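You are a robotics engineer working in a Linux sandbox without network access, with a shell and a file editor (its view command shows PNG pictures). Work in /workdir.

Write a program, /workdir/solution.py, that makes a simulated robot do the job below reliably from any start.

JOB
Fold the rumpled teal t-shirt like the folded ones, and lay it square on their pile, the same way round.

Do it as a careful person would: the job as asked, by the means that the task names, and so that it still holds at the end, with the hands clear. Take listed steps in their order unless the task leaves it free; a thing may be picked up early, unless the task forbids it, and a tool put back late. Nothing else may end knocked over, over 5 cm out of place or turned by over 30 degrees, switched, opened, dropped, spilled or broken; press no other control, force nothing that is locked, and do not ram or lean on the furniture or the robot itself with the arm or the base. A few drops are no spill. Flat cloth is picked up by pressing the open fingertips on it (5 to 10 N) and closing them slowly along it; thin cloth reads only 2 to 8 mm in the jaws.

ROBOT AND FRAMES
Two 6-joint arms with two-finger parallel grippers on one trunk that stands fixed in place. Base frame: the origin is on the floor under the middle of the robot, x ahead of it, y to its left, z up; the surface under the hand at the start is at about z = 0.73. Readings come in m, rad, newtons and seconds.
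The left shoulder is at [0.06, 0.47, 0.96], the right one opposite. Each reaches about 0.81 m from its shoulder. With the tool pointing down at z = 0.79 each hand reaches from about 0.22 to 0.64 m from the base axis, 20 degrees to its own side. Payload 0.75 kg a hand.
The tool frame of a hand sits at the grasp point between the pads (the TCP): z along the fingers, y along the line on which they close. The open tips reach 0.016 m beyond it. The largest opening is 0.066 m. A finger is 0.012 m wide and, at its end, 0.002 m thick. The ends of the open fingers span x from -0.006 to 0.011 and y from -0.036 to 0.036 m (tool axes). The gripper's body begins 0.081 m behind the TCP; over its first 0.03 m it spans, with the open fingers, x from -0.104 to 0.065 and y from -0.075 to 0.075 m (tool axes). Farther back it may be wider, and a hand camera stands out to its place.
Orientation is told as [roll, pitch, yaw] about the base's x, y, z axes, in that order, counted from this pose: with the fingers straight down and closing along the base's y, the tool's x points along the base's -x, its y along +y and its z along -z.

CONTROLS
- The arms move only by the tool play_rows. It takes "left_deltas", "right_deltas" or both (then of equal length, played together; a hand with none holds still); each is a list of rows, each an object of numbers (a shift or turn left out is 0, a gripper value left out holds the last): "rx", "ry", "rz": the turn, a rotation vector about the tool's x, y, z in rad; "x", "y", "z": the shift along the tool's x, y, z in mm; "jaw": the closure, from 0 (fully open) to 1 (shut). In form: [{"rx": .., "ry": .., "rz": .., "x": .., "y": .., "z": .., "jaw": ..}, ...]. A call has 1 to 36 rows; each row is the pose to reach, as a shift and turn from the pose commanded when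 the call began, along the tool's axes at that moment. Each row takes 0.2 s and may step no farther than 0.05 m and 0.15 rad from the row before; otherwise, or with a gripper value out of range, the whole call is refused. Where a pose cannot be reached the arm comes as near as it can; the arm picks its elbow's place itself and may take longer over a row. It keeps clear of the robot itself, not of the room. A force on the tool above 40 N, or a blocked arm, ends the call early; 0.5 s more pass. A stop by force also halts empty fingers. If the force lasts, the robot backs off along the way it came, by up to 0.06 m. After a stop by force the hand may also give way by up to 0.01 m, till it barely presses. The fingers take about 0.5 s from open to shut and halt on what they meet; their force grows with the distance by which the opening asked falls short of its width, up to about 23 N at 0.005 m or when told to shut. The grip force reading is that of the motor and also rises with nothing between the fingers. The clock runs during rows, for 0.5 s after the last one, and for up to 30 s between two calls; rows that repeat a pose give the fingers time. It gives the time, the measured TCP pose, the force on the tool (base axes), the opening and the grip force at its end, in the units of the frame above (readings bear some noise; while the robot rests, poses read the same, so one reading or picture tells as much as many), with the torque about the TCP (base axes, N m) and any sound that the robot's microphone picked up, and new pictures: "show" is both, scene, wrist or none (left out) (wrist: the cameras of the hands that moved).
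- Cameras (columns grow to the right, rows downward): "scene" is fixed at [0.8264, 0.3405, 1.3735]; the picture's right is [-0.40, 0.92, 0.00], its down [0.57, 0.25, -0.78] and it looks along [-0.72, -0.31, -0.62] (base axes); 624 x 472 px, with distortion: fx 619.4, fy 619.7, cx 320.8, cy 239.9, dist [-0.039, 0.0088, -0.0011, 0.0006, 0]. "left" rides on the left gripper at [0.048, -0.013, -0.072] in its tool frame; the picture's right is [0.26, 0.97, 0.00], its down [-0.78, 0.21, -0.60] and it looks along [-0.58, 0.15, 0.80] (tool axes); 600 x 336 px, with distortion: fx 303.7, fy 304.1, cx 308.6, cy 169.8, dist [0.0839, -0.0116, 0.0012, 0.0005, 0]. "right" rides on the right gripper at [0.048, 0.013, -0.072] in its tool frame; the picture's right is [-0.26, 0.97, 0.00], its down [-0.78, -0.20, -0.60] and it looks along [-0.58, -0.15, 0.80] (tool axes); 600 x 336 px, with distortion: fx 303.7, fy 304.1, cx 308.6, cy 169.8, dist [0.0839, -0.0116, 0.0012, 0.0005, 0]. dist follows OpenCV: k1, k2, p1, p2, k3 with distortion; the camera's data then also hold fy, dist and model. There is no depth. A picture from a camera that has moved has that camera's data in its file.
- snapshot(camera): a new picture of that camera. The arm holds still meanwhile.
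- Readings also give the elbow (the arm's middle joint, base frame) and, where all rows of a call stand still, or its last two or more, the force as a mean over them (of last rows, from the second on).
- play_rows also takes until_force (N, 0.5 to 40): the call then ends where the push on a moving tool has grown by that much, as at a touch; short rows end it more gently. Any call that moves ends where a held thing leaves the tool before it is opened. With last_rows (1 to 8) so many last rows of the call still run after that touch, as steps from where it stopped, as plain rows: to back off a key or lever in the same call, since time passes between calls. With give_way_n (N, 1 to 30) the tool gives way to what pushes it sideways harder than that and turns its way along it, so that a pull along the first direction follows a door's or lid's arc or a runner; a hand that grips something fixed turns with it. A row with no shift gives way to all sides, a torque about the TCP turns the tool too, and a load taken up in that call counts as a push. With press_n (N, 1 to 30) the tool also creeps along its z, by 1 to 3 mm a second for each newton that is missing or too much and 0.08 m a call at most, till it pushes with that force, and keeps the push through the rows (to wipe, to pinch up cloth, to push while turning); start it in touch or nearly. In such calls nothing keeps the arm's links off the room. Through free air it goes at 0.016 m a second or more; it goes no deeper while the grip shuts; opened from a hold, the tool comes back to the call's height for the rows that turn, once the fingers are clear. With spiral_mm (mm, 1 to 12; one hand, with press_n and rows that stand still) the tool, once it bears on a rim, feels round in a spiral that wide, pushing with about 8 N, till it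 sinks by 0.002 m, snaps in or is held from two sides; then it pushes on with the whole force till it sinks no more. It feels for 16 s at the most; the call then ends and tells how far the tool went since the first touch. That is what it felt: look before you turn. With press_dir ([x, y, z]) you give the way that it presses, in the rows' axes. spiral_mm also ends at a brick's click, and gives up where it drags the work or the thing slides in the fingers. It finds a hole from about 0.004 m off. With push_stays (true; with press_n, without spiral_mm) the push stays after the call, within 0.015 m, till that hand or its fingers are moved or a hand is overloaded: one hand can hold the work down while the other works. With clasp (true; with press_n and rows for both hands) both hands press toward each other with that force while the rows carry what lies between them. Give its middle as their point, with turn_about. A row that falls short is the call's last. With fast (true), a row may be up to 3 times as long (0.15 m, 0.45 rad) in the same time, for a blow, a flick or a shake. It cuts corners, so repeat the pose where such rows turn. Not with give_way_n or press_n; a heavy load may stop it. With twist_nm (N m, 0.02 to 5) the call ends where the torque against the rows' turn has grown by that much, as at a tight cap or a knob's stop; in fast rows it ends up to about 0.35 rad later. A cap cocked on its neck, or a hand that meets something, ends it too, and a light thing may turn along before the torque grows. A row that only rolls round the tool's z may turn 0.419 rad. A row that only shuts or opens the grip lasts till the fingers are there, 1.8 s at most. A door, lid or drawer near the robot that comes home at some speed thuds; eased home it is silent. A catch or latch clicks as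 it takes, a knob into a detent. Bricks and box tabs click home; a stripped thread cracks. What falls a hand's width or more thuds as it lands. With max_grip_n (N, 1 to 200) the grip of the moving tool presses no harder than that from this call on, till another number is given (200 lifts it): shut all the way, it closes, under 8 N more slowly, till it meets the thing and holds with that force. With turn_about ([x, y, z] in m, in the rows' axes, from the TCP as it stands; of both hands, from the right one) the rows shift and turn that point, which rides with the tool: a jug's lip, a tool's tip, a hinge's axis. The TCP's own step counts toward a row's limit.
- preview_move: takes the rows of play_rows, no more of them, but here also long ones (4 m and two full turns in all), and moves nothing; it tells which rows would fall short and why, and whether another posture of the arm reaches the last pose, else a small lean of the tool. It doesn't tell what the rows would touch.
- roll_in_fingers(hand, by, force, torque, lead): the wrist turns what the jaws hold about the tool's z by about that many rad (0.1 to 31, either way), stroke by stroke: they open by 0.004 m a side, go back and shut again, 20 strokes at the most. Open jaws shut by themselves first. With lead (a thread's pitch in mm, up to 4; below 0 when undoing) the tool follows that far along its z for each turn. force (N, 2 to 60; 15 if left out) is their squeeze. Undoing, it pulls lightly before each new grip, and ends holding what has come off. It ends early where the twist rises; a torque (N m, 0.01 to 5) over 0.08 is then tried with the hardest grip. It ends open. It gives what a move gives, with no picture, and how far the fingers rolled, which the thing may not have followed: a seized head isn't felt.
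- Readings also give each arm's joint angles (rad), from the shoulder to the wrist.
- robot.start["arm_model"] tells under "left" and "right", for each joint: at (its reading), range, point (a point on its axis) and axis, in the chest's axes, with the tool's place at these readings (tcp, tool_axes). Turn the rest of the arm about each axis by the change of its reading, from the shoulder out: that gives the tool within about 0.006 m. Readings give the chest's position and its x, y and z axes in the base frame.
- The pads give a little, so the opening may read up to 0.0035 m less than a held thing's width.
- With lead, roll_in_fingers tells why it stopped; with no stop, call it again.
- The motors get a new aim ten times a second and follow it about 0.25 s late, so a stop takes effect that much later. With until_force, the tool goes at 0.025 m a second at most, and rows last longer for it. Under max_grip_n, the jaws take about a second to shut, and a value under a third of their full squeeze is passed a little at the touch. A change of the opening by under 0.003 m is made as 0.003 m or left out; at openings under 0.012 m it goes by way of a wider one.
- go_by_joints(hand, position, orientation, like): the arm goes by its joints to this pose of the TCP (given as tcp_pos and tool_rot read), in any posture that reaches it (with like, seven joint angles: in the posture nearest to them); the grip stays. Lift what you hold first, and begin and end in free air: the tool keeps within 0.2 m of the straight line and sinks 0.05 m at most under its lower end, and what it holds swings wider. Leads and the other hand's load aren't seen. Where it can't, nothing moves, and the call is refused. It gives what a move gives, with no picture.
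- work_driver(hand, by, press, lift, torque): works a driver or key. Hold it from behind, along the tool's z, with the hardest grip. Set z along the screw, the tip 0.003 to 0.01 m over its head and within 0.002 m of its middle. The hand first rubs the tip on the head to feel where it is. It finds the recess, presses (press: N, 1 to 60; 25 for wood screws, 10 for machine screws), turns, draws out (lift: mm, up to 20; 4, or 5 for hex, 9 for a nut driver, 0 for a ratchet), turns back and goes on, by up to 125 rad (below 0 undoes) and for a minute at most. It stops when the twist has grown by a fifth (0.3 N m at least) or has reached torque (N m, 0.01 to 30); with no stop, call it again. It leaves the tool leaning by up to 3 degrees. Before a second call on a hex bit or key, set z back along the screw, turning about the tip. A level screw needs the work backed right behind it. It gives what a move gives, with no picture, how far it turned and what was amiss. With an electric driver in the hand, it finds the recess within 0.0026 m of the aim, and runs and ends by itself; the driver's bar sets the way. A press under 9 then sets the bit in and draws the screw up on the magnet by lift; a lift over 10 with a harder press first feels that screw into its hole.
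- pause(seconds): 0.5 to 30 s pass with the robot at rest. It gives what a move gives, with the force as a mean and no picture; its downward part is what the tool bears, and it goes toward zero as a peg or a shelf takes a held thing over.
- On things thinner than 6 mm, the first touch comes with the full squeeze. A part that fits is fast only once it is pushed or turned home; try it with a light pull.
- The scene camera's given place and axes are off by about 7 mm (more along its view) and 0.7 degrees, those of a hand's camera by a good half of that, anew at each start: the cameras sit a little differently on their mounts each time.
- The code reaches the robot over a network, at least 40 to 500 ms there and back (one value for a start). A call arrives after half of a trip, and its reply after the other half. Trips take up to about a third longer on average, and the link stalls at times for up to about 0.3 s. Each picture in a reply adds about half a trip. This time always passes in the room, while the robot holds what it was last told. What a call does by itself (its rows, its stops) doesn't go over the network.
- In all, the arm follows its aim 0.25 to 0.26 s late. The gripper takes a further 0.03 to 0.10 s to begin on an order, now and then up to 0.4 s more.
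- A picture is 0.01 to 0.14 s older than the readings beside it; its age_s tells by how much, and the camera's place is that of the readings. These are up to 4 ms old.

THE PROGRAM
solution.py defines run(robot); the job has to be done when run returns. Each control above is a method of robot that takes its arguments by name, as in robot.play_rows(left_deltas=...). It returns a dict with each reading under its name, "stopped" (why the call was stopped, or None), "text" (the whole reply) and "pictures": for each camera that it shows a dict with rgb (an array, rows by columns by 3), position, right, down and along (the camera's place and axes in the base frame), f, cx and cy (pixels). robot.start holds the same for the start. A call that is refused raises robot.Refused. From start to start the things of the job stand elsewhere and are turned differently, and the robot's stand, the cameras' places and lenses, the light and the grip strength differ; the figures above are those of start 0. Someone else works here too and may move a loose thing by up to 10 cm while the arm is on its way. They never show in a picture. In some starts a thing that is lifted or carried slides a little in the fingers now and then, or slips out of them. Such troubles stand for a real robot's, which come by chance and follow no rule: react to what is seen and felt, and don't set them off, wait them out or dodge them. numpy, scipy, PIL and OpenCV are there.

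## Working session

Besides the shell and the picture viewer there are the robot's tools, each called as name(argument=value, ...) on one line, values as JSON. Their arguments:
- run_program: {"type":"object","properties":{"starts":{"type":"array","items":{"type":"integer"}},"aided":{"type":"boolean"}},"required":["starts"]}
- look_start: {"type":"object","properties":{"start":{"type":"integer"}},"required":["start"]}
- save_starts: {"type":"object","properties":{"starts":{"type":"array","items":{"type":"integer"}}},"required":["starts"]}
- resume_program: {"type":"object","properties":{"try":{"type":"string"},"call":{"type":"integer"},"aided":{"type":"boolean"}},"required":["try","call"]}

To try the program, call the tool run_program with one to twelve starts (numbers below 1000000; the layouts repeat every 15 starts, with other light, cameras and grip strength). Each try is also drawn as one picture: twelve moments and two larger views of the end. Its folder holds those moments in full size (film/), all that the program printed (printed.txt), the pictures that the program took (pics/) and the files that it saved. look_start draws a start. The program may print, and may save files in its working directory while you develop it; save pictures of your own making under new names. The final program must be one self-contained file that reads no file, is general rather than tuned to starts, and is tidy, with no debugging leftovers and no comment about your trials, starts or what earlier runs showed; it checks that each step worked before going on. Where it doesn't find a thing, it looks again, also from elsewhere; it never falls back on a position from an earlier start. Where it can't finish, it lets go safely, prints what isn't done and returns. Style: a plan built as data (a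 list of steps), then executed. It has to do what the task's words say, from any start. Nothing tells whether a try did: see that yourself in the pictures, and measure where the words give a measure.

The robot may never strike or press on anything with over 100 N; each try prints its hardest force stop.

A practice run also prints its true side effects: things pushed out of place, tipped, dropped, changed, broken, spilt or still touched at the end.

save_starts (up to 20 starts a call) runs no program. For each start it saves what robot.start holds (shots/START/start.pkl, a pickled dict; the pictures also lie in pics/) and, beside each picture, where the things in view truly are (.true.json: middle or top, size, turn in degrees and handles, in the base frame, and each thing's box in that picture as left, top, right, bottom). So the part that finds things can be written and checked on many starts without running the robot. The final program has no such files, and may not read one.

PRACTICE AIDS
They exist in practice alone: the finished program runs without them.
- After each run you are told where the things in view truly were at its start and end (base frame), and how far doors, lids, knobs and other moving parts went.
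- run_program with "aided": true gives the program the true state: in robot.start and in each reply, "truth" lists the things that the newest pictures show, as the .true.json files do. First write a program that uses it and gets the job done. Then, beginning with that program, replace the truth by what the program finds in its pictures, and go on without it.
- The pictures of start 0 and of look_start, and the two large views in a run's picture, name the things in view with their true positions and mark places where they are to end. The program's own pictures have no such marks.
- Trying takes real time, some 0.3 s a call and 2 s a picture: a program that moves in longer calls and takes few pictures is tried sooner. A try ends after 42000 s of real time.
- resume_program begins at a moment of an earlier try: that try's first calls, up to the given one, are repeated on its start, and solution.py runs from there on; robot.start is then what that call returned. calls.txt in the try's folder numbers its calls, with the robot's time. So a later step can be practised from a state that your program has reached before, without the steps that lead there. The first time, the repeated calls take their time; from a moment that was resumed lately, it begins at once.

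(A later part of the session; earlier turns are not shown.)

```bash
cd /workdir; cat src/p3_find.py
```

```text
# ---------------------------------------------------------------- finding things

ROOM_GRID = Grid(0.05 - 0.9j, 1.2 + 0.7j, 0.004)
CLOTH_GRID = Grid(0.08 - 0.7j, 1.0 + 0.6j, 0.002)
CLOTH_Z = TABLE_Z + 0.005

# The small t-shirt as it lies flat.
HEM_WIDTH, SHIRT_LENGTH, NECK_TO_PRINT, NECK_DEPTH, SHOULDER_DROP = 0.318, 0.43, 0.146, 0.052, 0.02

# The board under the pile.
BOARD_WIDTH, BOARD_LENGTH, BOARD_Z = 0.21, 0.25, TABLE_Z + 0.008

# A folded shirt, or the board under it: its middle, the direction of its collar, its size and the height of its top.
Folded = namedtuple("Folded", "middle collar width length top")


def some(folded, index):
    """Picks from a Folded that holds many places at once."""
    return folded._replace(middle=np.ravel(folded.middle)[index], collar=np.ravel(folded.collar)[index])


def carried(folded, before, after):
    """Where one thing comes to lie when it moves along with another."""
    slant = after.collar / before.collar
    return folded._replace(middle=after.middle + slant * (folded.middle - before.middle), collar=slant * folded.collar)


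def corners_of(folded):
    return folded.middle + folded.collar * (np.array([1, 1, -1, -1]) * folded.length
                                            + np.array([1j, -1j, -1j, 1j]) * folded.width) / 2


def beyond(folded, points):
    """How far these points lie outside a folded shirt's box."""
    local = (points - folded.middle) / folded.collar
    return np.maximum(np.abs(local.real) - folded.length / 2, np.abs(local.imag) - folded.width / 2)


def mosaic(views, grid, z, *kinds):
    """Blend of the views' layers on a plane, the nearest and steepest counting most; and the views per cell."""
    total, weights, count = 0, 0, 0
    for view in views:
        seen, *layers = view.chart(grid, z, *(getattr(view, kind) for kind in kinds))
        weight = seen * (0.002 / view.footprint(grid.points)) ** 3
        total, weights, count = total + weight * np.array(layers), weights + weight, count + seen
    return (*(total / (weights + 1e-9)), count)


def find_table(views):
    """How far each cell of ROOM_GRID lies inside the table's edge.

    The table is where the views' grain agrees, and the wood of the same colour that adjoins it.
    """
    textures = np.array([grain(view)[0] for view in views])
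    pairs = np.abs(textures).sum(0) ** 2 - (textures ** 2).sum(0)
    agreement = blur(textures.sum(0) ** 2 - (textures ** 2).sum(0), 6) / (blur(pairs, 6) + 1)
    sure = morph(GRAIN_GRID.sample(np.pad(agreement[2:-2, 2:-2], 2), ROOM_GRID.points) > 0.65, cv2.MORPH_OPEN, 6)
    sure = filled(outline_of(morph(sure, cv2.MORPH_ERODE, 3)), ROOM_GRID.shape)
    if sure.sum() * ROOM_GRID.cell ** 2 < 0.06:
        return None
    wood, blueness, count = mosaic(views, ROOM_GRID, TABLE_Z, "wood", "blueness")
    alike = (wood > 0.7) & (count >= 2) & (blueness < np.median(blueness[sure & (wood > 0.7)]) + 0.11)
    _, patches = cv2.connectedComponents(morph(alike | sure, cv2.MORPH_OPEN, 6).astype(np.uint8))
    hull = cv2.convexHull(outline_of(patches == np.bincount(patches[sure]).argmax()))
    box = filled(cv2.boxPoints(cv2.minAreaRect(hull)).round().astype(np.int32)[:, None], ROOM_GRID.shape)
    return ROOM_GRID.depth(filled(hull, ROOM_GRID.shape) | morph(box, cv2.MORPH_OPEN, 28))


def far_edges(table):
    """The edges of the table that face away from the robot."""
    corners = ROOM_GRID.place_of(cv2.boxPoints(cv2.minAreaRect(outline_of(table > 0)))[:, None])
    middles = (corners + np.roll(corners, 1)) / 2
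    return [Wall(point, outward) for point, outward in zip(middles, unit(middles - corners.mean())) if outward.real > 0.3]


def spot_pile(views, table):
    """Roughly where the pile's top shirt lies."""
    orange, _ = mosaic(views, ROOM_GRID, TABLE_Z + 0.04, "orange")
    contour = outline_of(morph((orange > 0.5) & (table > -0.08), cv2.MORPH_OPEN, 6))
    if contour is None or cv2.contourArea(contour) * ROOM_GRID.cell ** 2 < 0.01:
        return None
    return ROOM_GRID.points[filled(contour, ROOM_GRID.shape)].mean()


def evenly(points):
    """An outline anticlockwise, smoothed, with a point every 2 mm."""
    if np.sum(points.conj() * np.roll(points, -1)).imag < 0:
        points = points[::-1]
    points = sum(np.roll(points, k) for k in (-1, 0, 1)) / 3
    arc = np.r_[0, np.cumsum(np.abs(np.roll(points, -1) - points))]
    return np.interp(np.arange(0, arc[-1], 0.002), arc, np.r_[points, points[:1]])


def fit_rectangle(points):
    """Middle, long direction, width and length of the box that most of an outline follows."""
    ways = np.exp(1j * np.radians(np.arange(0, 180, 0.5)))
    local = points * ways.conj()[:, None]
    low, high = (np.percentile([local.real, local.imag], share, axis=2) for share in (8, 92))
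    size = high - low
    off = np.minimum(np.abs([local.real, local.imag] - low[..., None]), np.abs([local.real, local.imag] - high[..., None]))
    best = np.argmin(np.where(size[0] >= size[1], np.minimum(off.min(0) ** 2, 0.008 ** 2).sum(1), np.inf))
    return complex(*(low + high)[:, best] / 2) * ways[best], ways[best], size[1, best], size[0, best]


def find_pile(views, near, collar=None):
    """The pile's top shirt, from views that see it from different sides; `collar` is its rough way, if known."""
    grid = Grid(near - 0.22 - 0.22j, near + 0.22 + 0.22j, 0.002)

    def agreement(z):
        charts = [view.chart(grid, z, view.orange > 0) for view in views]
        count, hits = sum(seen for seen, _ in charts), sum(seen * orange for seen, orange in charts)
        return ((hits > count - 0.5) & (count >= 2)).sum() / (((hits > 0.5) & (count >= 2)).sum() + 1)

    z = max(TABLE_Z + np.arange(0.01, 0.12, 0.002), key=agreement)
    orange, shade, count = mosaic(views, grid, z, "orange", "shade")
    mask = morph(orange > 0.6, cv2.MORPH_OPEN, 2)
    contour = outline_of(mask)
    if contour is None or len(contour) < 200 or (grid.sample(count, grid.place_of(contour)) < 1).mean() > 0.03:
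        return None
    outline = evenly(grid.place_of(contour))
    middle, way, width, length = fit_rectangle(outline)
    inside = morph(mask, cv2.MORPH_ERODE, 3)
    lines = np.abs(blur(shade, 0.8) - blur(shade, 2.5))
    local = (grid.points - middle) / way
    ends = [lines[inside & (np.abs(local.imag) < 0.06) & (np.abs(sign * local.real - length / 2 + 0.035) < 0.03)].mean()
            for sign in (1, -1)]
    if not (0.12 < width < length < 0.3 and (collar or max(ends) > 1.3 * min(ends))):
        return None
    way *= np.sign((way / collar).real if collar else ends[0] - ends[1])
    along = ((outline - middle) / way).real
    return Folded(middle + way * (along.max() - length / 2) / 2, way, width, along.max() + length / 2, z + 0.011)


def find_board(views, guess):
    """The board under a pile, by the edges of its paler wood; None unless a side and an end show.

    Shadows and blurred cloth show edges too, so an edge has to be the clearer the further it lies from the guess.
    """
    grid = Grid(guess.middle - 0.24 - 0.24j, guess.middle + 0.24 + 0.24j, 0.002)
    rises, count = 0, 0
    for view in views:
        cloth = (view.orange > 0) | morph(view.teal, cv2.MORPH_DILATE, 3)
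        seen, pale, cloth = view.chart(grid, BOARD_Z, view.shade + view.blueness, cloth)
        bare = morph(seen & (cloth < 0.5), cv2.MORPH_ERODE, 1)
        down, across = np.gradient(blur(pale, 0.8))
        rises, count = rises + bare * (down + 1j * across) / np.hypot(np.hypot(down, across), 0.04), count + bare
    rises = rises / (count + 0.5)
    corners = corners_of(Folded(0, 1, BOARD_WIDTH, BOARD_LENGTH, BOARD_Z))
    edges, inwards = np.linspace(corners, np.roll(corners, 1), 32)[1:-1], 1j * unit(np.roll(corners, 1) - corners)
    middles = Grid(guess.middle - 0.056 - 0.056j, guess.middle + 0.056 + 0.056j, 0.002).points.ravel()
    fits = []
    for collar in guess.collar * np.exp(1j * np.radians(np.arange(-20, 21))):
        support = (grid.sample(rises, middles[:, None, None] + collar * edges) / (collar * inwards)).real.mean(1)
        merits = support.sum(1) - 20 * np.clip(np.abs(middles - guess.middle) - 0.008, 0, 0.02)
        best = merits.argmax()
        fits.append((merits[best], support[best], Folded(middles[best], collar, BOARD_WIDTH, BOARD_LENGTH, BOARD_Z)))
    _, support, board = max(fits, key=lambda fit: fit[0])
    return board if min(support[::2].max(), support[1::2].max()) > 0.2 else None


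class Cloth:
    """The teal shirt as it lies: its outline, and the print if that shows."""

    def __init__(self, views, table, z=CLOTH_Z):
        grid, self.z = CLOTH_GRID, z
        teal, yellow, shade, count = mosaic(views, grid, z, "teal", "yellow", "shade")
        body = morph(teal > 0.7, cv2.MORPH_OPEN, 1)
        around = morph(body, cv2.MORPH_CLOSE, 22)
        _, patches = cv2.connectedComponents((yellow > 0.5).astype(np.uint8))
        emblem = (yellow > 0.5) & around & ~np.isin(patches, patches[~morph(around, cv2.MORPH_DILATE, 12)])
        contour = outline_of(morph(body | emblem | (teal + yellow > 0.7) & morph(emblem, cv2.MORPH_DILATE, 2),
                                   cv2.MORPH_CLOSE, 1))
        self.mask = filled(contour, grid.shape)
        self.area = self.mask.sum() * grid.cell ** 2
        self.whole = self.area > 0.008 and (count[morph(self.mask, cv2.MORPH_DILATE, 3)] == 0).sum() < 25
        self.firm = self.mask & (ROOM_GRID.sample(table, grid.points) > 0.012)
        if self.area == 0:
            return
        self.middle = grid.points[self.mask].mean()
        self.depth = grid.depth(self.mask)
        self.outline = evenly(grid.place_of(contour))
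        self.plain = plain = morph(self.mask & ~morph(emblem, cv2.MORPH_DILATE, 2), cv2.MORPH_ERODE, 2)
        self.creases = plain * (blur(shade * plain, 3) / (blur(plain, 3) + 1e-3)
                                - blur(shade * plain, 0.7) / (blur(plain, 0.7) + 1e-3))
        disc = morph(morph(emblem, cv2.MORPH_CLOSE, 13) & (teal < 0.5) & self.mask, cv2.MORPH_OPEN, 8)
        self.emblem = grid.points[disc].mean() if disc.sum() * grid.cell ** 2 > 0.0012 else None

    def inside(self, points):
        return CLOTH_GRID.sample(self.depth, points)

    def has_moved(self, views):
        """Whether these views show bare table where the cloth lay."""
        wood, yellow, _ = mosaic(views, CLOTH_GRID, self.z, "wood", "yellow")
        return morph((wood > 0.8) & (yellow < 0.2) & (self.depth > 0.01) & self.plain & self.firm, cv2.MORPH_OPEN, 3).sum() > 80

    def nearest(self, point, depth=0.0):
        """The spot nearest to a point that lies this deep inside the cloth and has the table under it."""
        cells = CLOTH_GRID.points[self.firm & (self.depth > min(depth, self.depth[self.firm].max() / 2))]
        return cells[np.abs(cells - point).argmin()]

    def within(self, tip, inset):
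        """The spot at which to pinch a tip of the outline."""
        cells = CLOTH_GRID.points[self.mask]
        return self.nearest(tip + inset * unit(cells[np.abs(cells - tip) < 0.04].mean() - tip))

    def tips(self, inset):
        """Two spots just inside the ends of the cloth's longest extent."""
        spans = np.abs(self.outline[:, None] - self.outline)
        return [self.within(tip, inset) for tip in self.outline[list(np.unravel_index(spans.argmax(), spans.shape))]]

    def other_tips(self, inset):
        """A spot in the corner that lies furthest from the line through the tips, and one in the tip across from it."""
        tips = self.tips(inset)
        corner = self.outline[np.abs(((self.outline - tips[0]) / unit(tips[1] - tips[0])).imag).argmax()]
        return self.within(corner, inset), max(tips, key=lambda tip: abs(tip - corner))

    def corners(self, span=15):
        """Indices of the outline's outward corners, and the angles it turns by there."""
        line = self.outline
        bend = np.angle((np.roll(line, -span) - line) / (line - np.roll(line, span)))
        peak = np.max([np.roll(bend, k) for k in range(-span // 2, span // 2 + 1)], 0)
        found = np.flatnonzero((bend == peak) & (bend > 0.7))
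        return found, bend[found]

    def hem(self):
        """The stretch of the outline, corner to corner, that is the hem; None if it does not show."""
        line, best = self.outline, (1.0, None)
        corners, _ = self.corners()
        for first in corners:
            for last in corners:
                edge = np.roll(line, -first)[:(last - first) % len(line) + 1]
                chord = edge[-1] - edge[0]
                if not -0.045 < abs(chord) - HEM_WIDTH < 0.03:
                    continue
                way = unit(chord)
                bow = np.abs(((edge - edge[0]) / way).imag).max()
                behind = edge[0] + chord * np.linspace(0.1, 0.9, 17)[:, None] + 1j * way * np.linspace(0.025, 0.12, 8)
                sides = [np.roll(line, -index)[step * 25] - line[index] for index, step in ((first, -1), (last, 1))]
                skew = max(abs(np.angle(side / (1j * way))) for side in sides)
                stitches = CLOTH_GRID.sample(self.creases, edge[10:-10, None] + 1j * way * np.arange(0.012, 0.03, 0.001))
                doubt = (((abs(chord) - HEM_WIDTH) / 0.06) ** 2 + (bow / 0.04) ** 2 + (skew / 0.9) ** 2
                         + 5 * (self.inside(behind) < 0).mean() + 0.5 * (stitches.mean(0).max() < 0.008))
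                if doubt < best[0]:
                    best = (doubt, edge)
        return best[1]

    def reach(self, points, way, limit=0.4):
        """How far the cloth goes on from each of these points in one direction."""
        steps = np.arange(0, limit, 0.001)
        outside = self.inside(np.asarray(points)[..., None] + np.asarray(way)[..., None] * steps) < 0
        return np.where(outside.any(-1), steps[outside.argmax(-1)], limit)

    def ends(self, way, offset, inset):
        """The points just inside the ends of a halved shirt, on a line beside its print, at which it has all layers."""
        start, depth = self.emblem + 1j * way * offset, self.reach(self.emblem, -way)
        below, above = self.reach(start, np.array([-way, way]))
        below = np.clip(below, depth - 0.01, depth + 0.01)
        above = min(above, NECK_TO_PRINT - SHOULDER_DROP, SHIRT_LENGTH + 0.01 - NECK_TO_PRINT - depth - below)
        return start + way * np.array([inset - below, above - inset])

    def fold_ends(self, way, side, inset):
        """Two points just inside the fold on one side of the shirt, near its ends."""
        ends = self.ends(way, side * 0.06, inset + 0.004) - 0.04j * side * way
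        return ends + 1j * side * way * (self.reach(ends + way * np.array([0.01, -0.02]), 1j * side * way) - 0.018)

    def folded(self, collar):
        """The shirt's box where it lies folded, given the rough way of its collar; else None."""
        middle, way, width, length = fit_rectangle(self.outline)
        if length > 0.3 or self.area < 0.8 * width * length:
            return None
        way = max((way * 1j ** k for k in range(4)), key=lambda way: (collar / way).real)
        local = (self.outline - middle) / way
        crest, neck = np.percentile(local.real, 8), local.real[np.abs(local.imag) < 0.07].max()
        right, left = np.percentile(local.imag, (8, 92))
        return Folded(middle + way * complex(crest + neck, right + left) / 2, way, left - right, neck - crest, self.z)

    def neck(self, way):
        """The middle of the neck opening, from the collar's seam that curves roughly this way from the print."""
        rise, aside, tilt, curve = (part.ravel() for part in np.meshgrid(
            np.arange(-0.024, 0.017, 0.002), np.arange(-0.05, 0.0505, 0.002), np.linspace(-0.36, 0.36, 7), (13, 17, 21)))
        across, axis = np.linspace(-0.046, 0.046, 31)[:, None], way * np.exp(1j * tilt)
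        lowest = self.emblem + way * (NECK_TO_PRINT - NECK_DEPTH + rise + 1j * aside)
        seam = np.clip(CLOTH_GRID.sample(self.creases, lowest + axis * (curve * across ** 2 + 1j * across)), -0.03, 0.06)
        best = np.argmax(seam.mean(0) - 3 * aside ** 2 - 0.03 * tilt ** 2)
        return lowest[best] + way * self.reach(lowest[best] + 1j * way * np.linspace(-0.065, 0.065, 27), way, 0.075).max()

    def front(self, length):
        """The shirt's frame where it lies face up, spread out and about so long, else None."""
        if self.emblem is None:
            return None
        ways = np.exp(1j * np.radians(np.arange(0, 360, 2.0)))[:, None]
        starts = self.emblem + 1j * ways * np.linspace(-0.05, 0.05, 11)
        above, below = self.reach(starts, ways), self.reach(starts, -ways)
        misfit = np.abs(above - NECK_TO_PRINT).mean(1) + np.abs(below - length + NECK_TO_PRINT).mean(1) + 3 * below.std(1)
        if misfit.min() > 0.08:
            return None
        front = Front(self, self.neck(ways[misfit.argmin(), 0]), ways[misfit.argmin(), 0])
        widths = np.array([front.half_width(side) for side in (1, -1)])
        fits = -0.03 < front.length - length < 0.03 and front.bow < 0.015
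        return front if fits and widths.min() > 0.135 and widths.max() < 0.195 and widths.sum() > 0.295 else None


class Front:
    """A shirt lying face up, whole or halved. Its frame has the lower edge at 0, x toward the neck and y to the left."""

    def __init__(self, cloth, neck, way):
        across = np.linspace(-0.1, 0.1, 21)
        for _ in range(3):
            depths = NECK_TO_PRINT + cloth.reach(neck + way * (1j * across - NECK_TO_PRINT), -way)
            slant, self.length = np.polyfit(across, depths, 1)
            way = way * unit(1 + 1j * slant)
        self.cloth, self.neck, self.way, self.bow = cloth, neck, way, np.abs(depths - self.length).max()

    def place(self, local):
        return self.neck + self.way * (local - self.length)

    def half_width(self, side):
        """How far one side lies from the neck's line, just below the sleeve."""
        rows = self.length - np.linspace(0.185, 0.21, 6)
        return np.median(self.cloth.reach(self.place(np.maximum(rows, 0.02)), side * 1j * self.way))
```

```bash
cd /workdir; cat src/p4_plan.py
```

```text
# ---------------------------------------------------------------- choosing poses

# Postures for looking, the same for both hands but mirrored: x, y, z, yaw, pitch, roll.
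OVERVIEWS = [(0.48, 0.14, 1.15, 0.6, -0.6, -0.6), (0.4, 0.3, 1.2, 0.4, -0.4, -0.4), (0.28, 0.29, 1.2, 0.7, -0.7, -0.3)]
SURVEY = [(0.3, 0.27, 1.15, 1.8, -0.8, -0.5), (0.53, 0.24, 1.05, 1.8, -0.8, 0.5), (0.38, 0.15, 1.25, 0.8, -0.5, -0.6),
          *OVERVIEWS, (0.41, 0.13, 0.98, -0.5, -0.4, -0.6), (0.5, 0.2, 0.98, -1.0, -0.3, 0.5),
          (0.57, 0.25, 0.98, -2.3, -0.1, 0.4), (0.54, 0.13, 0.98, -2.7, -0.2, 0.3), (0.54, 0.29, 0.98, -2.6, 0.1, 0.0),
          (0.37, 0.13, 1.25, -2.7, -0.9, 0.5), (0.29, 0.22, 1.15, 2.4, -0.8, -0.6)]


def posture(arm, x, y, z, yaw, pitch, roll):
    return Pose(np.array([x, y * arm.side, z]), tool_axes(yaw * arm.side, pitch, roll * arm.side))


def vantage(sample, points, z, earlier):
    """A pose from which the camera of a sample view sees these points whole, sharply and from a new side."""
    arm, random = sample.arm, np.random.default_rng(len(earlier))
    yaw, pitch, roll, distance, across, down = random.uniform(
        (-np.pi, -1.0, -0.7, 0.25, -0.25, -0.25), (np.pi, 0.6, 0.7, 0.6, 0.25, 0.05), (30000, 6)).T
    axes = tool_axes(yaw, pitch, roll)
    camera = axes @ sample.mount.axes
    sight = np.einsum("nij,nj->ni", camera, at(across + 1j * down, 1.0))
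    origin = at(points.mean(), z) - distance[:, None] * sight
    position = origin - axes @ sample.mount.position
    free = np.pad(~arm.fingers[1:-1, 1:-1], 1).astype(np.uint8)
    margin = cv2.remap(cv2.distanceTransform(free, cv2.DIST_L2, 3),
                       sample.pixels_of((at(points, z) - origin[:, None]) @ camera), None, cv2.INTER_NEAREST)
    slant = flat(sight) / -sight[:, 2]
    cost = (arm.strain(position, axes, 0.88) + excess((0.97 - position[:, 2]) / 0.02) + excess((position[:, 0] - 0.72) / 0.03)
            + excess(-position[:, 1] * arm.side / 0.03) + excess((18 - margin) / 6).sum(1)
            + 5 * distance + np.abs(slant) ** 2 + 0.03 * ((arm.solve(position, axes)[0] - arm.angles) ** 2).sum(1))
    for view in earlier:
        ray = at(points.mean(), z) - view.camera().position
        cost += 4 * np.exp(-np.abs(slant - flat(ray) / -ray[2]) ** 2 / 0.4 ** 2)
    return Pose(position[cost.argmin()], axes[cost.argmin()])


# Fingertips with cloth between them: their middle and height, the line from the right hand to the left,
# how far apart they are, and how far the fingers had best lean ahead, square to that line.
Hold = namedtuple("Hold", "middle z line span lean", defaults=(0.0, 0.0))


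def tip_of(arm, hold):
    return at(hold.middle + arm.side * hold.line * hold.span / 2, hold.z)


def pinches(first, second, z=TABLE_Z):
    """The two ways of taking a pair of points, one with each hand."""
    return [Hold((first + second) / 2, z, sign * unit(first - second), np.abs(first - second)) for sign in (1, -1)]


class Leans:
    """Attitudes that a hand may take on a line of cloth, and how awkward it is to pinch in each.

    The fingers close across the line, and in the pinch their tips are level. `care` tells how much twisting
    the cloth matters, `stride` how far a joint may turn from one hold to the next.
    """

    def __init__(self, yaws, pitches, rolls, care, stride):
        self.care, self.stride = care, stride
        yaw, pitch, roll = (part.ravel() for part in np.meshgrid(yaws, pitches, rolls))
        self.axes = tool_axes(yaw, pitch, roll)
        self.ahead = np.arctan2(-self.axes[:, 1, 2], -self.axes[:, 2, 2])
        self.awkward = care * yaw ** 2 + pitch ** 2 + excess((np.abs(pitch) - 0.6) / 0.1)
        self.pinching = np.flatnonzero(np.isclose(roll, 0) & (np.abs(pitch) < 0.8) & (care * yaw ** 2 < 2.5))


def fan(most, count):
    return np.linspace(-most, most, count)


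ROUGH = Leans([0.0], fan(0.9, 13), fan(1.4, 9), 6, 3.0)
WRY = Leans(fan(0.6, 5), fan(0.75, 11), [0.0], 6, 3.0)
FINE = Leans(fan(0.9, 13), fan(0.9, 13), fan(1.5, 21), 6, 1.2)
LOOSE = Leans(fan(1.5, 13), fan(0.9, 13), fan(1.5, 11), 0.4, 1.5)
ALOFT = Leans(fan(0.3, 3), fan(0.75, 7), fan(1.2, 9), 6, 3.0)


def crowding(arm, hold, axes):
    """Grows from 0 as the gripper's body nears the plane halfway to the other hand."""
    span = np.asarray(hold.span)[..., None]
    inward = -arm.side * flat(gripper_body(-FINGERTIP * axes[..., 2], axes)) / np.asarray(hold.line)[..., None, None]
    return (span > 0) * excess((inward.real.max(-1) + 0.014 - span / 2) / 0.005)


def route(arm, holds, leans, pile):
    """How hard it is to pinch at the first hold and go through the others, and the hand's axes at each.

    The fields of the holds may be arrays, to weigh many moves at once.
    """
    totals, attitudes, pinching = [], [], leans.pinching
    twist = leans.care * (1 - leans.axes[pinching, 0] @ leans.axes[:, 0].T)
    for facing in (1, -1):
        total, chosen, angles = 0, [], []
        for hold in holds:
            axes = ((tool_axes(np.angle(facing * hold.line)) @ FINGERS_DOWN)[..., None, :, :]
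                    @ (leans.axes if chosen else leans.axes[pinching]))
            tip = tip_of(arm, hold)[..., None, :]
            cost = 3 * arm.strain(tip - FINGERTIP * axes[..., 2], axes, pile=pile) + 3 * crowding(arm, hold, axes)
            if chosen:
                cost = (cost + 0.25 * (facing * leans.ahead - np.asarray(hold.lean)[..., None]) ** 2)[..., None, :] + twist
                axes = np.take_along_axis(axes, cost.argmin(-1)[..., None, None], -3)
                total = total + cost.min(-1)
            else:
                total = cost + leans.awkward[pinching]
            chosen.append(axes)
            angles.append(arm.solve(tip - FINGERTIP * axes[..., 2], axes)[0])
        totals.append(total + 10 * excess(np.abs(np.diff(angles, axis=0)) - leans.stride).sum((0, -1)))
        attitudes.append(np.stack(chosen, -3))
    totals, attitudes = np.concatenate(totals, -1), np.concatenate(attitudes, -4)
    return totals.min(-1), np.take_along_axis(attitudes, totals.argmin(-1)[..., None, None, None, None], -4)[..., 0, :, :, :]


def crossing(hold):
    """Grows from 0 as the hands cross over."""
    return excess((-hold.line.imag - 0.2) / 0.15)


def effort(arms, holds, leans=ROUGH, pile=None):
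    """A rough measure of how hard these moves are."""
    return sum(route(arm, holds, leans, pile)[0] for arm in arms) + (len(arms) > 1) * crossing(holds[0])


def stretch(arms, holds):
    """A still rougher measure: it grows from 0 as the holds get too far from the shoulders."""
    return sum(excess((np.linalg.norm(tip_of(arm, hold) - arm.shoulder, axis=-1) - 0.72) / 0.03) for hold in holds for arm in arms)


def gap(poses):
    """The least distance between the middle lines of the two arms."""
    lines = []
    for arm, pose in poses.items():
        joints = arm.links(arm.solve(*pose)[0])[0]
        lines.append(np.r_[np.linspace(joints[2], joints[4], 7), np.linspace(joints[4], pose.position, 5)])
    return np.linalg.norm(lines[0][:, None] - lines[1], axis=-1).min() if len(lines) > 1 else np.inf


# How hard a move is, the poses of the hands at each hold, the number of the hold at which the cloth hangs before
# it is laid down, and what else speaks against the move.
Move = namedtuple("Move", "effort holds poses hang drawback", defaults=(0, 0.0))


def cheapest(moves):
    return min(moves, key=lambda move: move.effort + move.drawback)


def plan_move(arms, lift, lay, leans=FINE, pile=None):
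    holds = lift + lay
    cost, poses = 0, [{} for _ in holds]
    for arm in arms:
        own, attitudes = route(arm, holds, leans, pile)
        for hold, axes, stop in zip(holds, attitudes, poses):
            stop[arm] = Pose(tip_of(arm, hold) - FINGERTIP * axes[:, 2], axes)
        cost += own
    return Move(cost + sum(excess((0.135 - gap(stop)) / 0.01) for stop in poses), holds, poses, len(lift))


def swing_between(first, last):
    """The angle from one line of the hands to another, the way round that does not cross the arms."""
    return np.angle(last / 1j) - np.angle(first / 1j)


def lifting(pinch, hang, clear):
    """Holds that take the cloth from the pinch straight up by `clear` and then round to where it hangs."""
    swing = swing_between(pinch.line, hang.line)
    count = max(3, int(np.ceil(abs(swing) / 0.45)))
    return [pinch] + [Hold(pinch.middle + share * (hang.middle - pinch.middle),
                           pinch.z + max(np.sqrt(share) * (hang.z - pinch.z), clear), pinch.line * np.exp(1j * share * swing),
                           pinch.span + share * (hang.span - pinch.span), share * hang.lean)
                      for share in np.arange(count) / count]


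# How cloth is laid down by dragging it: the span of the hands; their way, as distance still to go and
# height; the outline that the cloth will have, as distance behind the hands + i * place along their line;
# and how far it is first lifted straight up.
Drape = namedtuple("Drape", "span way outline clear", defaults=(0.06,))


def drape_holds(drape, middle, line, trail, floor=TABLE_Z):
    return [Hold(middle - 1j * line * trail * behind, floor + height, line, drape.span, 0.5 * trail)
            for behind, height in drape.way]


def cramp(room, points):
    """Grows from 0 as cloth at these points nears the bounds of the room."""
    margin = ROOM_GRID.sample(room, points)
    return (excess((0.015 - margin) / 0.012) + 0.15 * excess(1 - margin / 0.06)).sum(0)


def plan_drape(arms, room, pinch, drape, trail, afterwards, leans=FINE):
    """The best move that takes the cloth at the pinch and lays it down again within the room.

    The cloth comes to lie ahead of the hands' line if `trail` is 1 and behind it if -1. `afterwards` tells how
    hard the next step would be, given a function that places points of the drape's outline on the table.
    """
    middles = ROOM_GRID.points[::5, ::5][room[::5, ::5] > 0]
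    middles, lines = (part.ravel() for part in np.meshgrid(middles, 1j * np.exp(1j * np.radians(np.arange(-96, 97, 8)))))

    def place(local, part=slice(None)):
        return middles[part] + lines[part] * (local.imag - 1j * trail * local.real)

    cost = cramp(room, place(drape.outline[:, None])) + 0.3 * swing_between(pinch.line, lines) ** 2
    far = stretch(arms, drape_holds(drape, middles, lines, trail))
    best = np.argsort(cost + far)[:4000]
    middles, lines, cost, far = middles[best], lines[best], cost[best], far[best]
    cost = cost + np.concatenate([afterwards(partial(place, part=slice(k, k + 500))) for k in range(0, len(cost), 500)])
    best = np.argsort(cost + far)[:500]
    middles, lines, cost = middles[best], lines[best], cost[best]
    holds = drape_holds(drape, middles, lines, trail)
    rough = cost + effort(arms, [holds[-1] if leans is LOOSE else pinch._replace(line=pinch.line + 0 * lines)] + holds,
                          ROUGH)
    moves = []
    for k in np.argsort(rough)[:8]:
        holds = drape_holds(drape, middles[k], lines[k], trail)
        moves.append(plan_move(arms, lifting(pinch, holds[0], drape.clear), holds, leans)._replace(drawback=cost[k]))
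    return cheapest(moves)


# The board is dragged outward by a fingertip on its rim, where a slip does no harm, and pushed inward by an edge.
# For each: how far beyond the edge and how high it is touched, the run-up, the downward force, the way per row, the
# bearings from straight inward, how well the board follows along the edge, and how readily it turns (see `strokes`).
Touch = namedtuple("Touch", "margin z run_up force step bearings follows turns")
PUSH_CONE = 0.5
DRAG = Touch(-0.014, BOARD_Z, 0.0, 12, 0.022, np.pi + fan(1.65, 25), 0.93, (28, 19))
PUSH = Touch(0.002, TABLE_Z, 0.011, 5, 0.011, fan(PUSH_CONE, 9), 0.7, (28, 28))
# How far from its corners the board is touched, and how far from its middle its friction acts.
CORNER_GAP, GYRATION = 0.025, 0.14
# A finger on the rim leans away from the shirts by at least this slope; tilted too far, its tip has no hold.
RIM_LEAN, MOST_TILT = 0.38, 0.68


def strokes(touch, outward):
    """Straight slides by one edge of the board, in the board's frame.

    For each: where the fingertip is set down and where it ends, the way to the shirts, how the board shifts and
    turns, and what speaks against it. A stroke across the edge turns the board the more, the nearer to a corner
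    it acts; a stroke along the edge turns it less.
    """
    depth, extent = (BOARD_WIDTH / 2, BOARD_LENGTH / 2) if outward.imag else (BOARD_LENGTH / 2, BOARD_WIDTH / 2)
    places, lengths, bearings = (part.ravel() for part in np.meshgrid(
        fan(extent - CORNER_GAP, 7), np.linspace(0.02, 0.16, 9), touch.bearings))
    spots, ways, frame = places + 1j * (depth + touch.margin), -1j * np.exp(1j * bearings), -1j * outward
    followed, slants = lengths * (touch.follows * ways.real + 1j * ways.imag), 1
    for _ in range(4):
        step = followed / slants / 4
        slants = slants * np.exp(1j * (touch.turns[0] * spots.real * step.imag - touch.turns[1] * spots.imag * step.real))
    glancing = (touch is PUSH) * excess((np.abs(bearings - np.angle(slants)) - PUSH_CONE) / 0.12)
    return np.array([frame * (spots - touch.run_up * ways), frame * (spots + (lengths + 0.012) * ways), -outward + 0 * spots,
                     frame * (spots * (1 - slants) + followed), slants, glancing])


def slide_length(board, goal, side):
    """About how far the board has to be slid, by the rim on one side, to come to a goal; turning it may take a detour."""
    slant = np.angle(goal.collar / board.collar)
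    shift = (goal.middle - board.middle) / (board.collar * np.exp(0.5j * slant))
    twist = GYRATION ** 2 * slant + side * shift.real * BOARD_WIDTH / 3
    return np.hypot(shift.real, np.maximum(np.abs(shift.imag), np.abs(twist) / (BOARD_LENGTH / 2 - CORNER_GAP)))


def rim_attitudes(inwards, count):
    """Attitudes for the shut fingers at the rim, the shirts lying toward `inwards`; how awkward each is, and the
    way up from there. The fingers had best turn their flat side to the shirts."""
    axes = tool_axes(*(part.ravel() for part in np.meshgrid(
        np.linspace(-np.pi, np.pi, 2 * count - 2, endpoint=False), fan(MOST_TILT, count), fan(MOST_TILT, count))))
    lean = (flat(axes[..., 2]) / inwards[:, None]).real.min(0) / -axes[:, 2, 2]
    axes = axes[(lean > RIM_LEAN) & (-axes[:, 2, 2] > np.cos(MOST_TILT))]
    return axes, 12 * (1 + axes[:, 2, 2]) + 6 * (flat(axes[..., 0]) / inwards[0]).real ** 2, 0.11 * UP - 0.06 * axes[..., 2]


class RimReach:
    """Maps of how hard it is for each hand to touch the rim, one for each way that the shirts may lie from there."""

    GRID, WAYS = Grid(0.17 - 0.65j, 0.9 + 0.25j, 0.03), 18

    def __init__(self, arms):
        self.maps = np.zeros((len(arms), self.WAYS + 1, *self.GRID.shape))
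        for k, inward in enumerate(np.exp(1j * np.linspace(-np.pi, np.pi, self.WAYS + 1))):
            axes, awkward, lift = rim_attitudes(np.array([inward]), 7)
            down = at(self.GRID.points, BOARD_Z)[..., None, :] - FINGERTIP * axes[..., 2]
            for own, arm in zip(self.maps, arms):
                own[k] = np.sqrt((3 * arm.strain(down, axes) + arm.strain(down + lift, axes) + awkward / 2).min(-1))

    def effort(self, points, inwards):
        """How hard it is for the better hand to go from one point of the rim to another."""
        index = (points - self.GRID.low) / self.GRID.cell
        where = np.broadcast_arrays((np.angle(inwards) / np.pi + 1) * self.WAYS / 2, index.real, index.imag)
        return np.min([(map_coordinates(own, where, order=1, mode="nearest") ** 2).sum(0) for own in self.maps], 0)


# Where the fingertip is set down and where it ends, the way to the shirts at each, how it touches, and where the board then lies.
Slide = namedtuple("Slide", "points inwards touch board")


def first_slide(reach, board, goal, gain, side, hindrance):
    """Search for the fewest straight slides that bring the board close to a goal.

    Returns the first of them, or None if the board is close enough. Getting there is worth at least `gain` slides.
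    `hindrance` tells what speaks against places of the board and of the fingertip.
    """
    def distance(boards):
        return (np.abs(boards.middle - goal.middle) / 0.012) ** 2 + (np.angle(boards.collar / goal.collar) / 0.13) ** 2

    def miss(boards):
        return distance(boards) * max(1, gain / (distance(board) + 0.5))

    drags = strokes(DRAG, 1j * side)
    downs, ups, inward, shifts, slants, glancing = np.hstack([drags] + [strokes(PUSH, edge) for edge in (1j * side, 1, -1)])
    # For each place that is reached: the board's middle and collar, the first stroke, the cost so far and that expected in all.
    waiting, visited = np.array([[board.middle, board.collar, -1, 0, 0]]), []
    best, slides = (miss(board) - 1, None), None
    for _ in range(40):
        cells = np.round(waiting[:, 0] / 0.025) + 100 * np.round(np.angle(waiting[:, 1]) / 0.1)
        fresh = np.setdiff1d(np.unique(cells, return_index=True)[1], np.flatnonzero(np.isin(cells, visited)))
        if not len(fresh):
            break
        visited.extend(cells[fresh[:30]])
        before, stroke = (part.ravel() for part in np.meshgrid(fresh[:30], np.arange(len(shifts))))
        middles, collars, firsts, costs, _ = waiting[before].T
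        ends = board._replace(middle=middles + collars * shifts[stroke], collar=collars * slants[stroke])
        points = middles + collars * np.array([downs[stroke], ups[stroke]])
        inwards = inward[stroke] * np.array([collars, ends.collar])
        to_go = slide_length(ends, goal, side)
        costs = (costs + glancing[stroke]).real + 0.5 + 4 * to_go + 0.4 * reach.effort(points, inwards) + hindrance(ends, points)
        slides, firsts = (slides, firsts.real.astype(int)) if slides else ((points, inwards, ends), stroke)
        totals = costs + miss(ends)
        if totals.min() < best[0]:
            best = (totals.min(), firsts[totals.argmin()])
        waiting = np.r_[waiting[fresh[30:]], np.c_[ends.middle, ends.collar, firsts, costs, costs + 12 * to_go][costs < 40]]
        waiting = waiting[np.argsort(waiting[:, 4].real)][:np.sum(waiting[:, 4].real < best[0])]
    (points, inwards, ends), first = slides, best[1]
    if first is None:
        return None
    return Slide(points[:, first], inwards[:, first], DRAG if first < drags.shape[1] else PUSH, some(ends, first))


def poking(arm, slide):
    """A move in one attitude: down with the shut fingers on the slide's first point, along to its last, and up again."""
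    axes, awkward, lift = rim_attitudes(slide.inwards, 19)
    ends = np.array([(-0.006, 0.0, FINGERTIP), (0.011, 0.0, FINGERTIP)]) @ np.swapaxes(axes, -1, -2)
    end = np.take_along_axis(ends, ends[..., 2].argmin(-1)[:, None, None], 1)[:, 0]
    way = at(np.linspace(*slide.points, 4), slide.touch.z)[:, None] - end
    pressed = way[[0, -1]] - 0.02 * UP
    way = np.r_[way[:1] + lift, way, way[-1:] + lift]
    angles = arm.solve(way, axes)[0]
    cost = (arm.strain(way, axes).sum(0) + arm.strain(pressed, axes, 0.0).sum(0) + awkward
            + 0.02 * ((angles[0] - arm.angles) ** 2).sum(1) + 10 * excess(np.abs(np.diff(angles, axis=0)) - 1).sum((0, 2)))
    best = cost.argmin()
    return Move(cost[best], slide.points, [{arm: Pose(position, axes[best])} for position in way[[0, 1, -2, -1], best]])
```

```bash
cd /workdir; ls runs | tail -20; cat runs/047_start1094/notes.txt | cut -c1-220 | head -120
```

```text
041_start187
041_start188
041_start189
041_start190
041_start191
041_start192
041_start197
041_start199
047_start1003
047_start1005
047_start1024
047_start1028
047_start1029
047_start1079
047_start1080
047_start1084
047_start1088
047_start1094
047_start1096
047_start199
FAULT string
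    pile (0.418-0.563j) 0 b[0.428, -0.555]-91 o[0.423, -0.559]-90
  [21] 4min A 0.028
shake_out
  STRING
    cost 0.1+0.2 [0.53-0.19j 0.61-0.38j] [90. 42.]
    grip [0.0024]
    held [0.0024]
  [30] 10min A 0.046
    cost 0.1+0.2 [0.29-0.09j 0.61-0.38j] [90. 42.]
    grip [0.0032]
    held [0.0032]
  [39] 16min A 0.045
    cost 1.5+0.3 [0.43-0.26j 0.31-0.1j ] [142.  98.]
    grip [0.0042, 0.0028]
    span 0.5
    held [0.0038, 0.0024]
  [60] 26min A 0.097
turn_out
    cost 0.5+0.2 [0.45+0.j  0.31-0.1j] [124.  98.]
    grip [0.0038, 0.0035]
    span 0.402
    held [0.0038, 0.0032]
  [71] 35min A 0.106 hem
lay_flat
    cost 2.1+0.2 [0.6 -0.06j 0.29-0.04j] [97. 90.]
    grip [0.0024, 0.0028]
    held [0.0021, 0.0024]
  [80] 41min A 0.136 hem
lay_flat
    cost 4.4+1.0 [0.27-0.04j 0.67-0.04j] [92. 98.]
    grip [0.0018, 0.0024]
    held [0.0014, 0.0018]
  [89] 46min A 0.138 hem flat L 0.436 hw 0.159 0.158 bow 0.003 emb 0.003 over -0.002
halve
    cost 4.4+18.6 [0.48-0.06j 0.41-0.04j] [96. -6.]
    grip [0.0049, 0.0035]
    held [0.0042, 0.0018]
  [109] 57min A 0.077 hem half L 0.235 hw 0.153 0.168 bow 0.002 emb -0.004 over 0.000
draw_pile
    pile (0.418-0.562j) 0 b[0.428, -0.555]-91 o[0.423, -0.559]-90
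    [115] slide Dr1 sh0 (0.1+0.091j) 0.172j -> (0.472-0.431j) 21
    pile (0.478-0.45j) 27 b[0.487, -0.439]-65 o[0.484, -0.446]-64
    [123] slide Dr1 sh0 (0.067+0.091j) 0.155j -> (0.452-0.314j) 39
    pile (0.466-0.333j) 44 b[0.469, -0.318]-46 o[0.47, -0.327]-45
    [131] slide Dr1 sh0 (0.1+0.091j) (-0.153+0.078j) -> (0.381-0.349j) 71
    pile (0.359-0.373j) 63 b[0.359, -0.359]-28 o[0.363, -0.367]-28
    [139] slide Pr1 sh0 (-0.137-0.084j) (0.17+0.067j) -> (0.353-0.217j) 76
    pile (0.374-0.252j) 69 b[0.371, -0.233]-20 o[0.376, -0.246]-21
    [147] slide Pr2 sh0 (0.137+0.049j) (-0.073+0.029j) -> (0.357-0.275j) 78
    pile (0.36-0.297j) 76 b[0.354, -0.281]-12 o[0.362, -0.291]-14
    [155] slide Pr1 sh0 (-0.138-0.056j) (0.093+0.024j) -> (0.348-0.214j) 80
    pile (0.359-0.293j) 76 b[0.354, -0.279]-12 o[0.362, -0.289]-14
    [163] slide Pr1 sh1 (-0.138-0j) (0.061+0j) -> (0.36-0.244j) 77
    pile (0.36-0.293j) 76 b[0.354, -0.278]-12 o[0.362, -0.288]-14
    [171] slide Pr1 sh2 (0.138+0.053j) (-0.113+0j) -> (0.352-0.363j) 87
    pile (0.367-0.373j) 86 b[0.361, -0.365]0 o[0.369, -0.367]-4
    [179] slide Pr1 sh2 (-0.138-0.003j) (0.177+0.045j) -> (0.348-0.214j) 82
    pile (0.364-0.232j) 74 b[0.359, -0.216]-12 o[0.366, -0.226]-15
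  [199] 63min A 0.077 half L 0.235 hw 0.156 0.166 bow 0.002 emb -0.001 over -0.001
stack
    cost 14.9+1.4 [0.49+0.03j 0.46-0.26j] [81. 73.]
    grip [0.0059, 0.008]
    held [0.0056, 0.0042]
  [213] 75min A 0.050 pkg 0.283x0.206 out 0.017 off (0.013+0.029j) -0.10
      T ctr 3-16j top 0.813 neck 113-56j C -103-104j 101-136j 109+91j -53+136j b[0.359, -0.216]-12 o[0.366, -0.226]-15 loose 1.0 print 11-43j 16+66j -11-28j 10-8j 37+85j fault 73
tuck
    cost 0.8+0.0 [0.32-0.21j 0.29-0.21j] [75. 74.]
    grip [0.0063, 0.0032]
    held [0.0059, 0.0032]
  [223] 84min A 0.035 pkg 0.173x0.218 out 0.005 off (0.007+0.003j) -0.04
      T ctr -7+42j top 0.817 neck 104+33j C -114-18j 88-65j 103+117j -92+138j b[0.394, -0.219]-11 o[0.402, -0.229]-13 loose 1.0 print 3+12j 6-9j -2+6j 7+16j 15+0j fault -6
pat
  [234] 87min A 0.035 pkg 0.173x0.219 out 0.008 off (-0+0.042j) -0.09
      T ctr -8+42j top 0.81 neck 104+33j C -118-18j 86-65j 103+116j -92+139j b[0.394, -0.219]-11 o[0.402, -0.229]-13 loose 1.0 print -3+48j 3+24j -12+40j -3+59j 12+43j fault 33
stack
    cost 109.9+1.2 [0.42-0.25j 0.49-0.25j] [67. 75.]
    grip [0.0301, 0.0661]
  setback: the hands cannot do that from here
  [237] 87min A 0.036 pkg 0.173x0.221 out 0.005 off (0.001+0.044j) -0.14
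      T ctr -8+42j top 0.81 neck 104+33j C -118-18j 86-65j 103+116j -92+139j b[0.394, -0.219]-11 o[0.402, -0.229]-13 loose 1.0 print -4+49j 9+19j -15+37j -7+68j 17+50j fault 42
fetch
    cost 0.0+2.6 [0.4 -0.23j 0.31+0.11j] [104. 104.]
    grip [0.0046]
    held [0.0038]
  [251] 94min A 0.036
fetch
    pile (0.4-0.234j) 76 b[0.394, -0.219]-11 o[0.402, -0.229]-13
    [255] slide Pr2 sh2 (0.137+0.059j) (-0.161-0.088j) -> (0.418-0.369j) 79
    pile (0.417-0.388j) 77 b[0.41, -0.374]-10 o[0.419, -0.383]-13
    [263] slide Pr1 sh2 (0.138-0.051j) (-0.126-0.032j) -> (0.38-0.46j) 65
    pile (0.389-0.474j) 67 b[0.382, -0.467]-23 o[0.392, -0.469]-23
    [271] slide Pr1 sh2 (0.1+0.118j) (-0-0.183j) -> (0.452-0.545j) 36
    pile (0.393-0.476j) 66 b[0.387, -0.471]-25 o[0.395, -0.471]-24
    [280] slide Dr3 sh3 (-0.033+0.091j) (0.163+0.056j) -> (0.393-0.352j) 48
    pile (0.415-0.343j) 54 b[0.405, -0.334]-38 o[0.418, -0.338]-35
    [288] slide Pr1 sh3 (0.1+0.118j) -0.183j -> (0.455-0.429j) 21
    pile (0.444-0.462j) 16 b[0.441, -0.446]-76 o[0.448, -0.457]-73
    [297] slide Pr1 sh3 (0.068+0.118j) (-0.018-0.147j) -> (0.431-0.56j) 0
    pile (0.412-0.578j) -9 b[0.415, -0.561]-102 o[0.417, -0.575]-99
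    [305] slide Dr1 sh3 (0.1+0.091j) 0.032j -> (0.419-0.552j) -9
    pile (0.421-0.571j) -5 b[0.423, -0.554]-98 o[0.425, -0.568]-96
  [315] 117min A 0.034
TIME
{'centre': [0.515, -0.375, 0.746], 'corners': [[0.425, -0.441, 0.744], [0.563, -0.466, 0.737], [0.578, -0.274, 0.732], [0.49, -0.224, 0.732]], 'top_z': 0.785, 'neck': [0.537, -0.237, 0.732]} b[0.423, -0.554]-98 o[0.425, 
```

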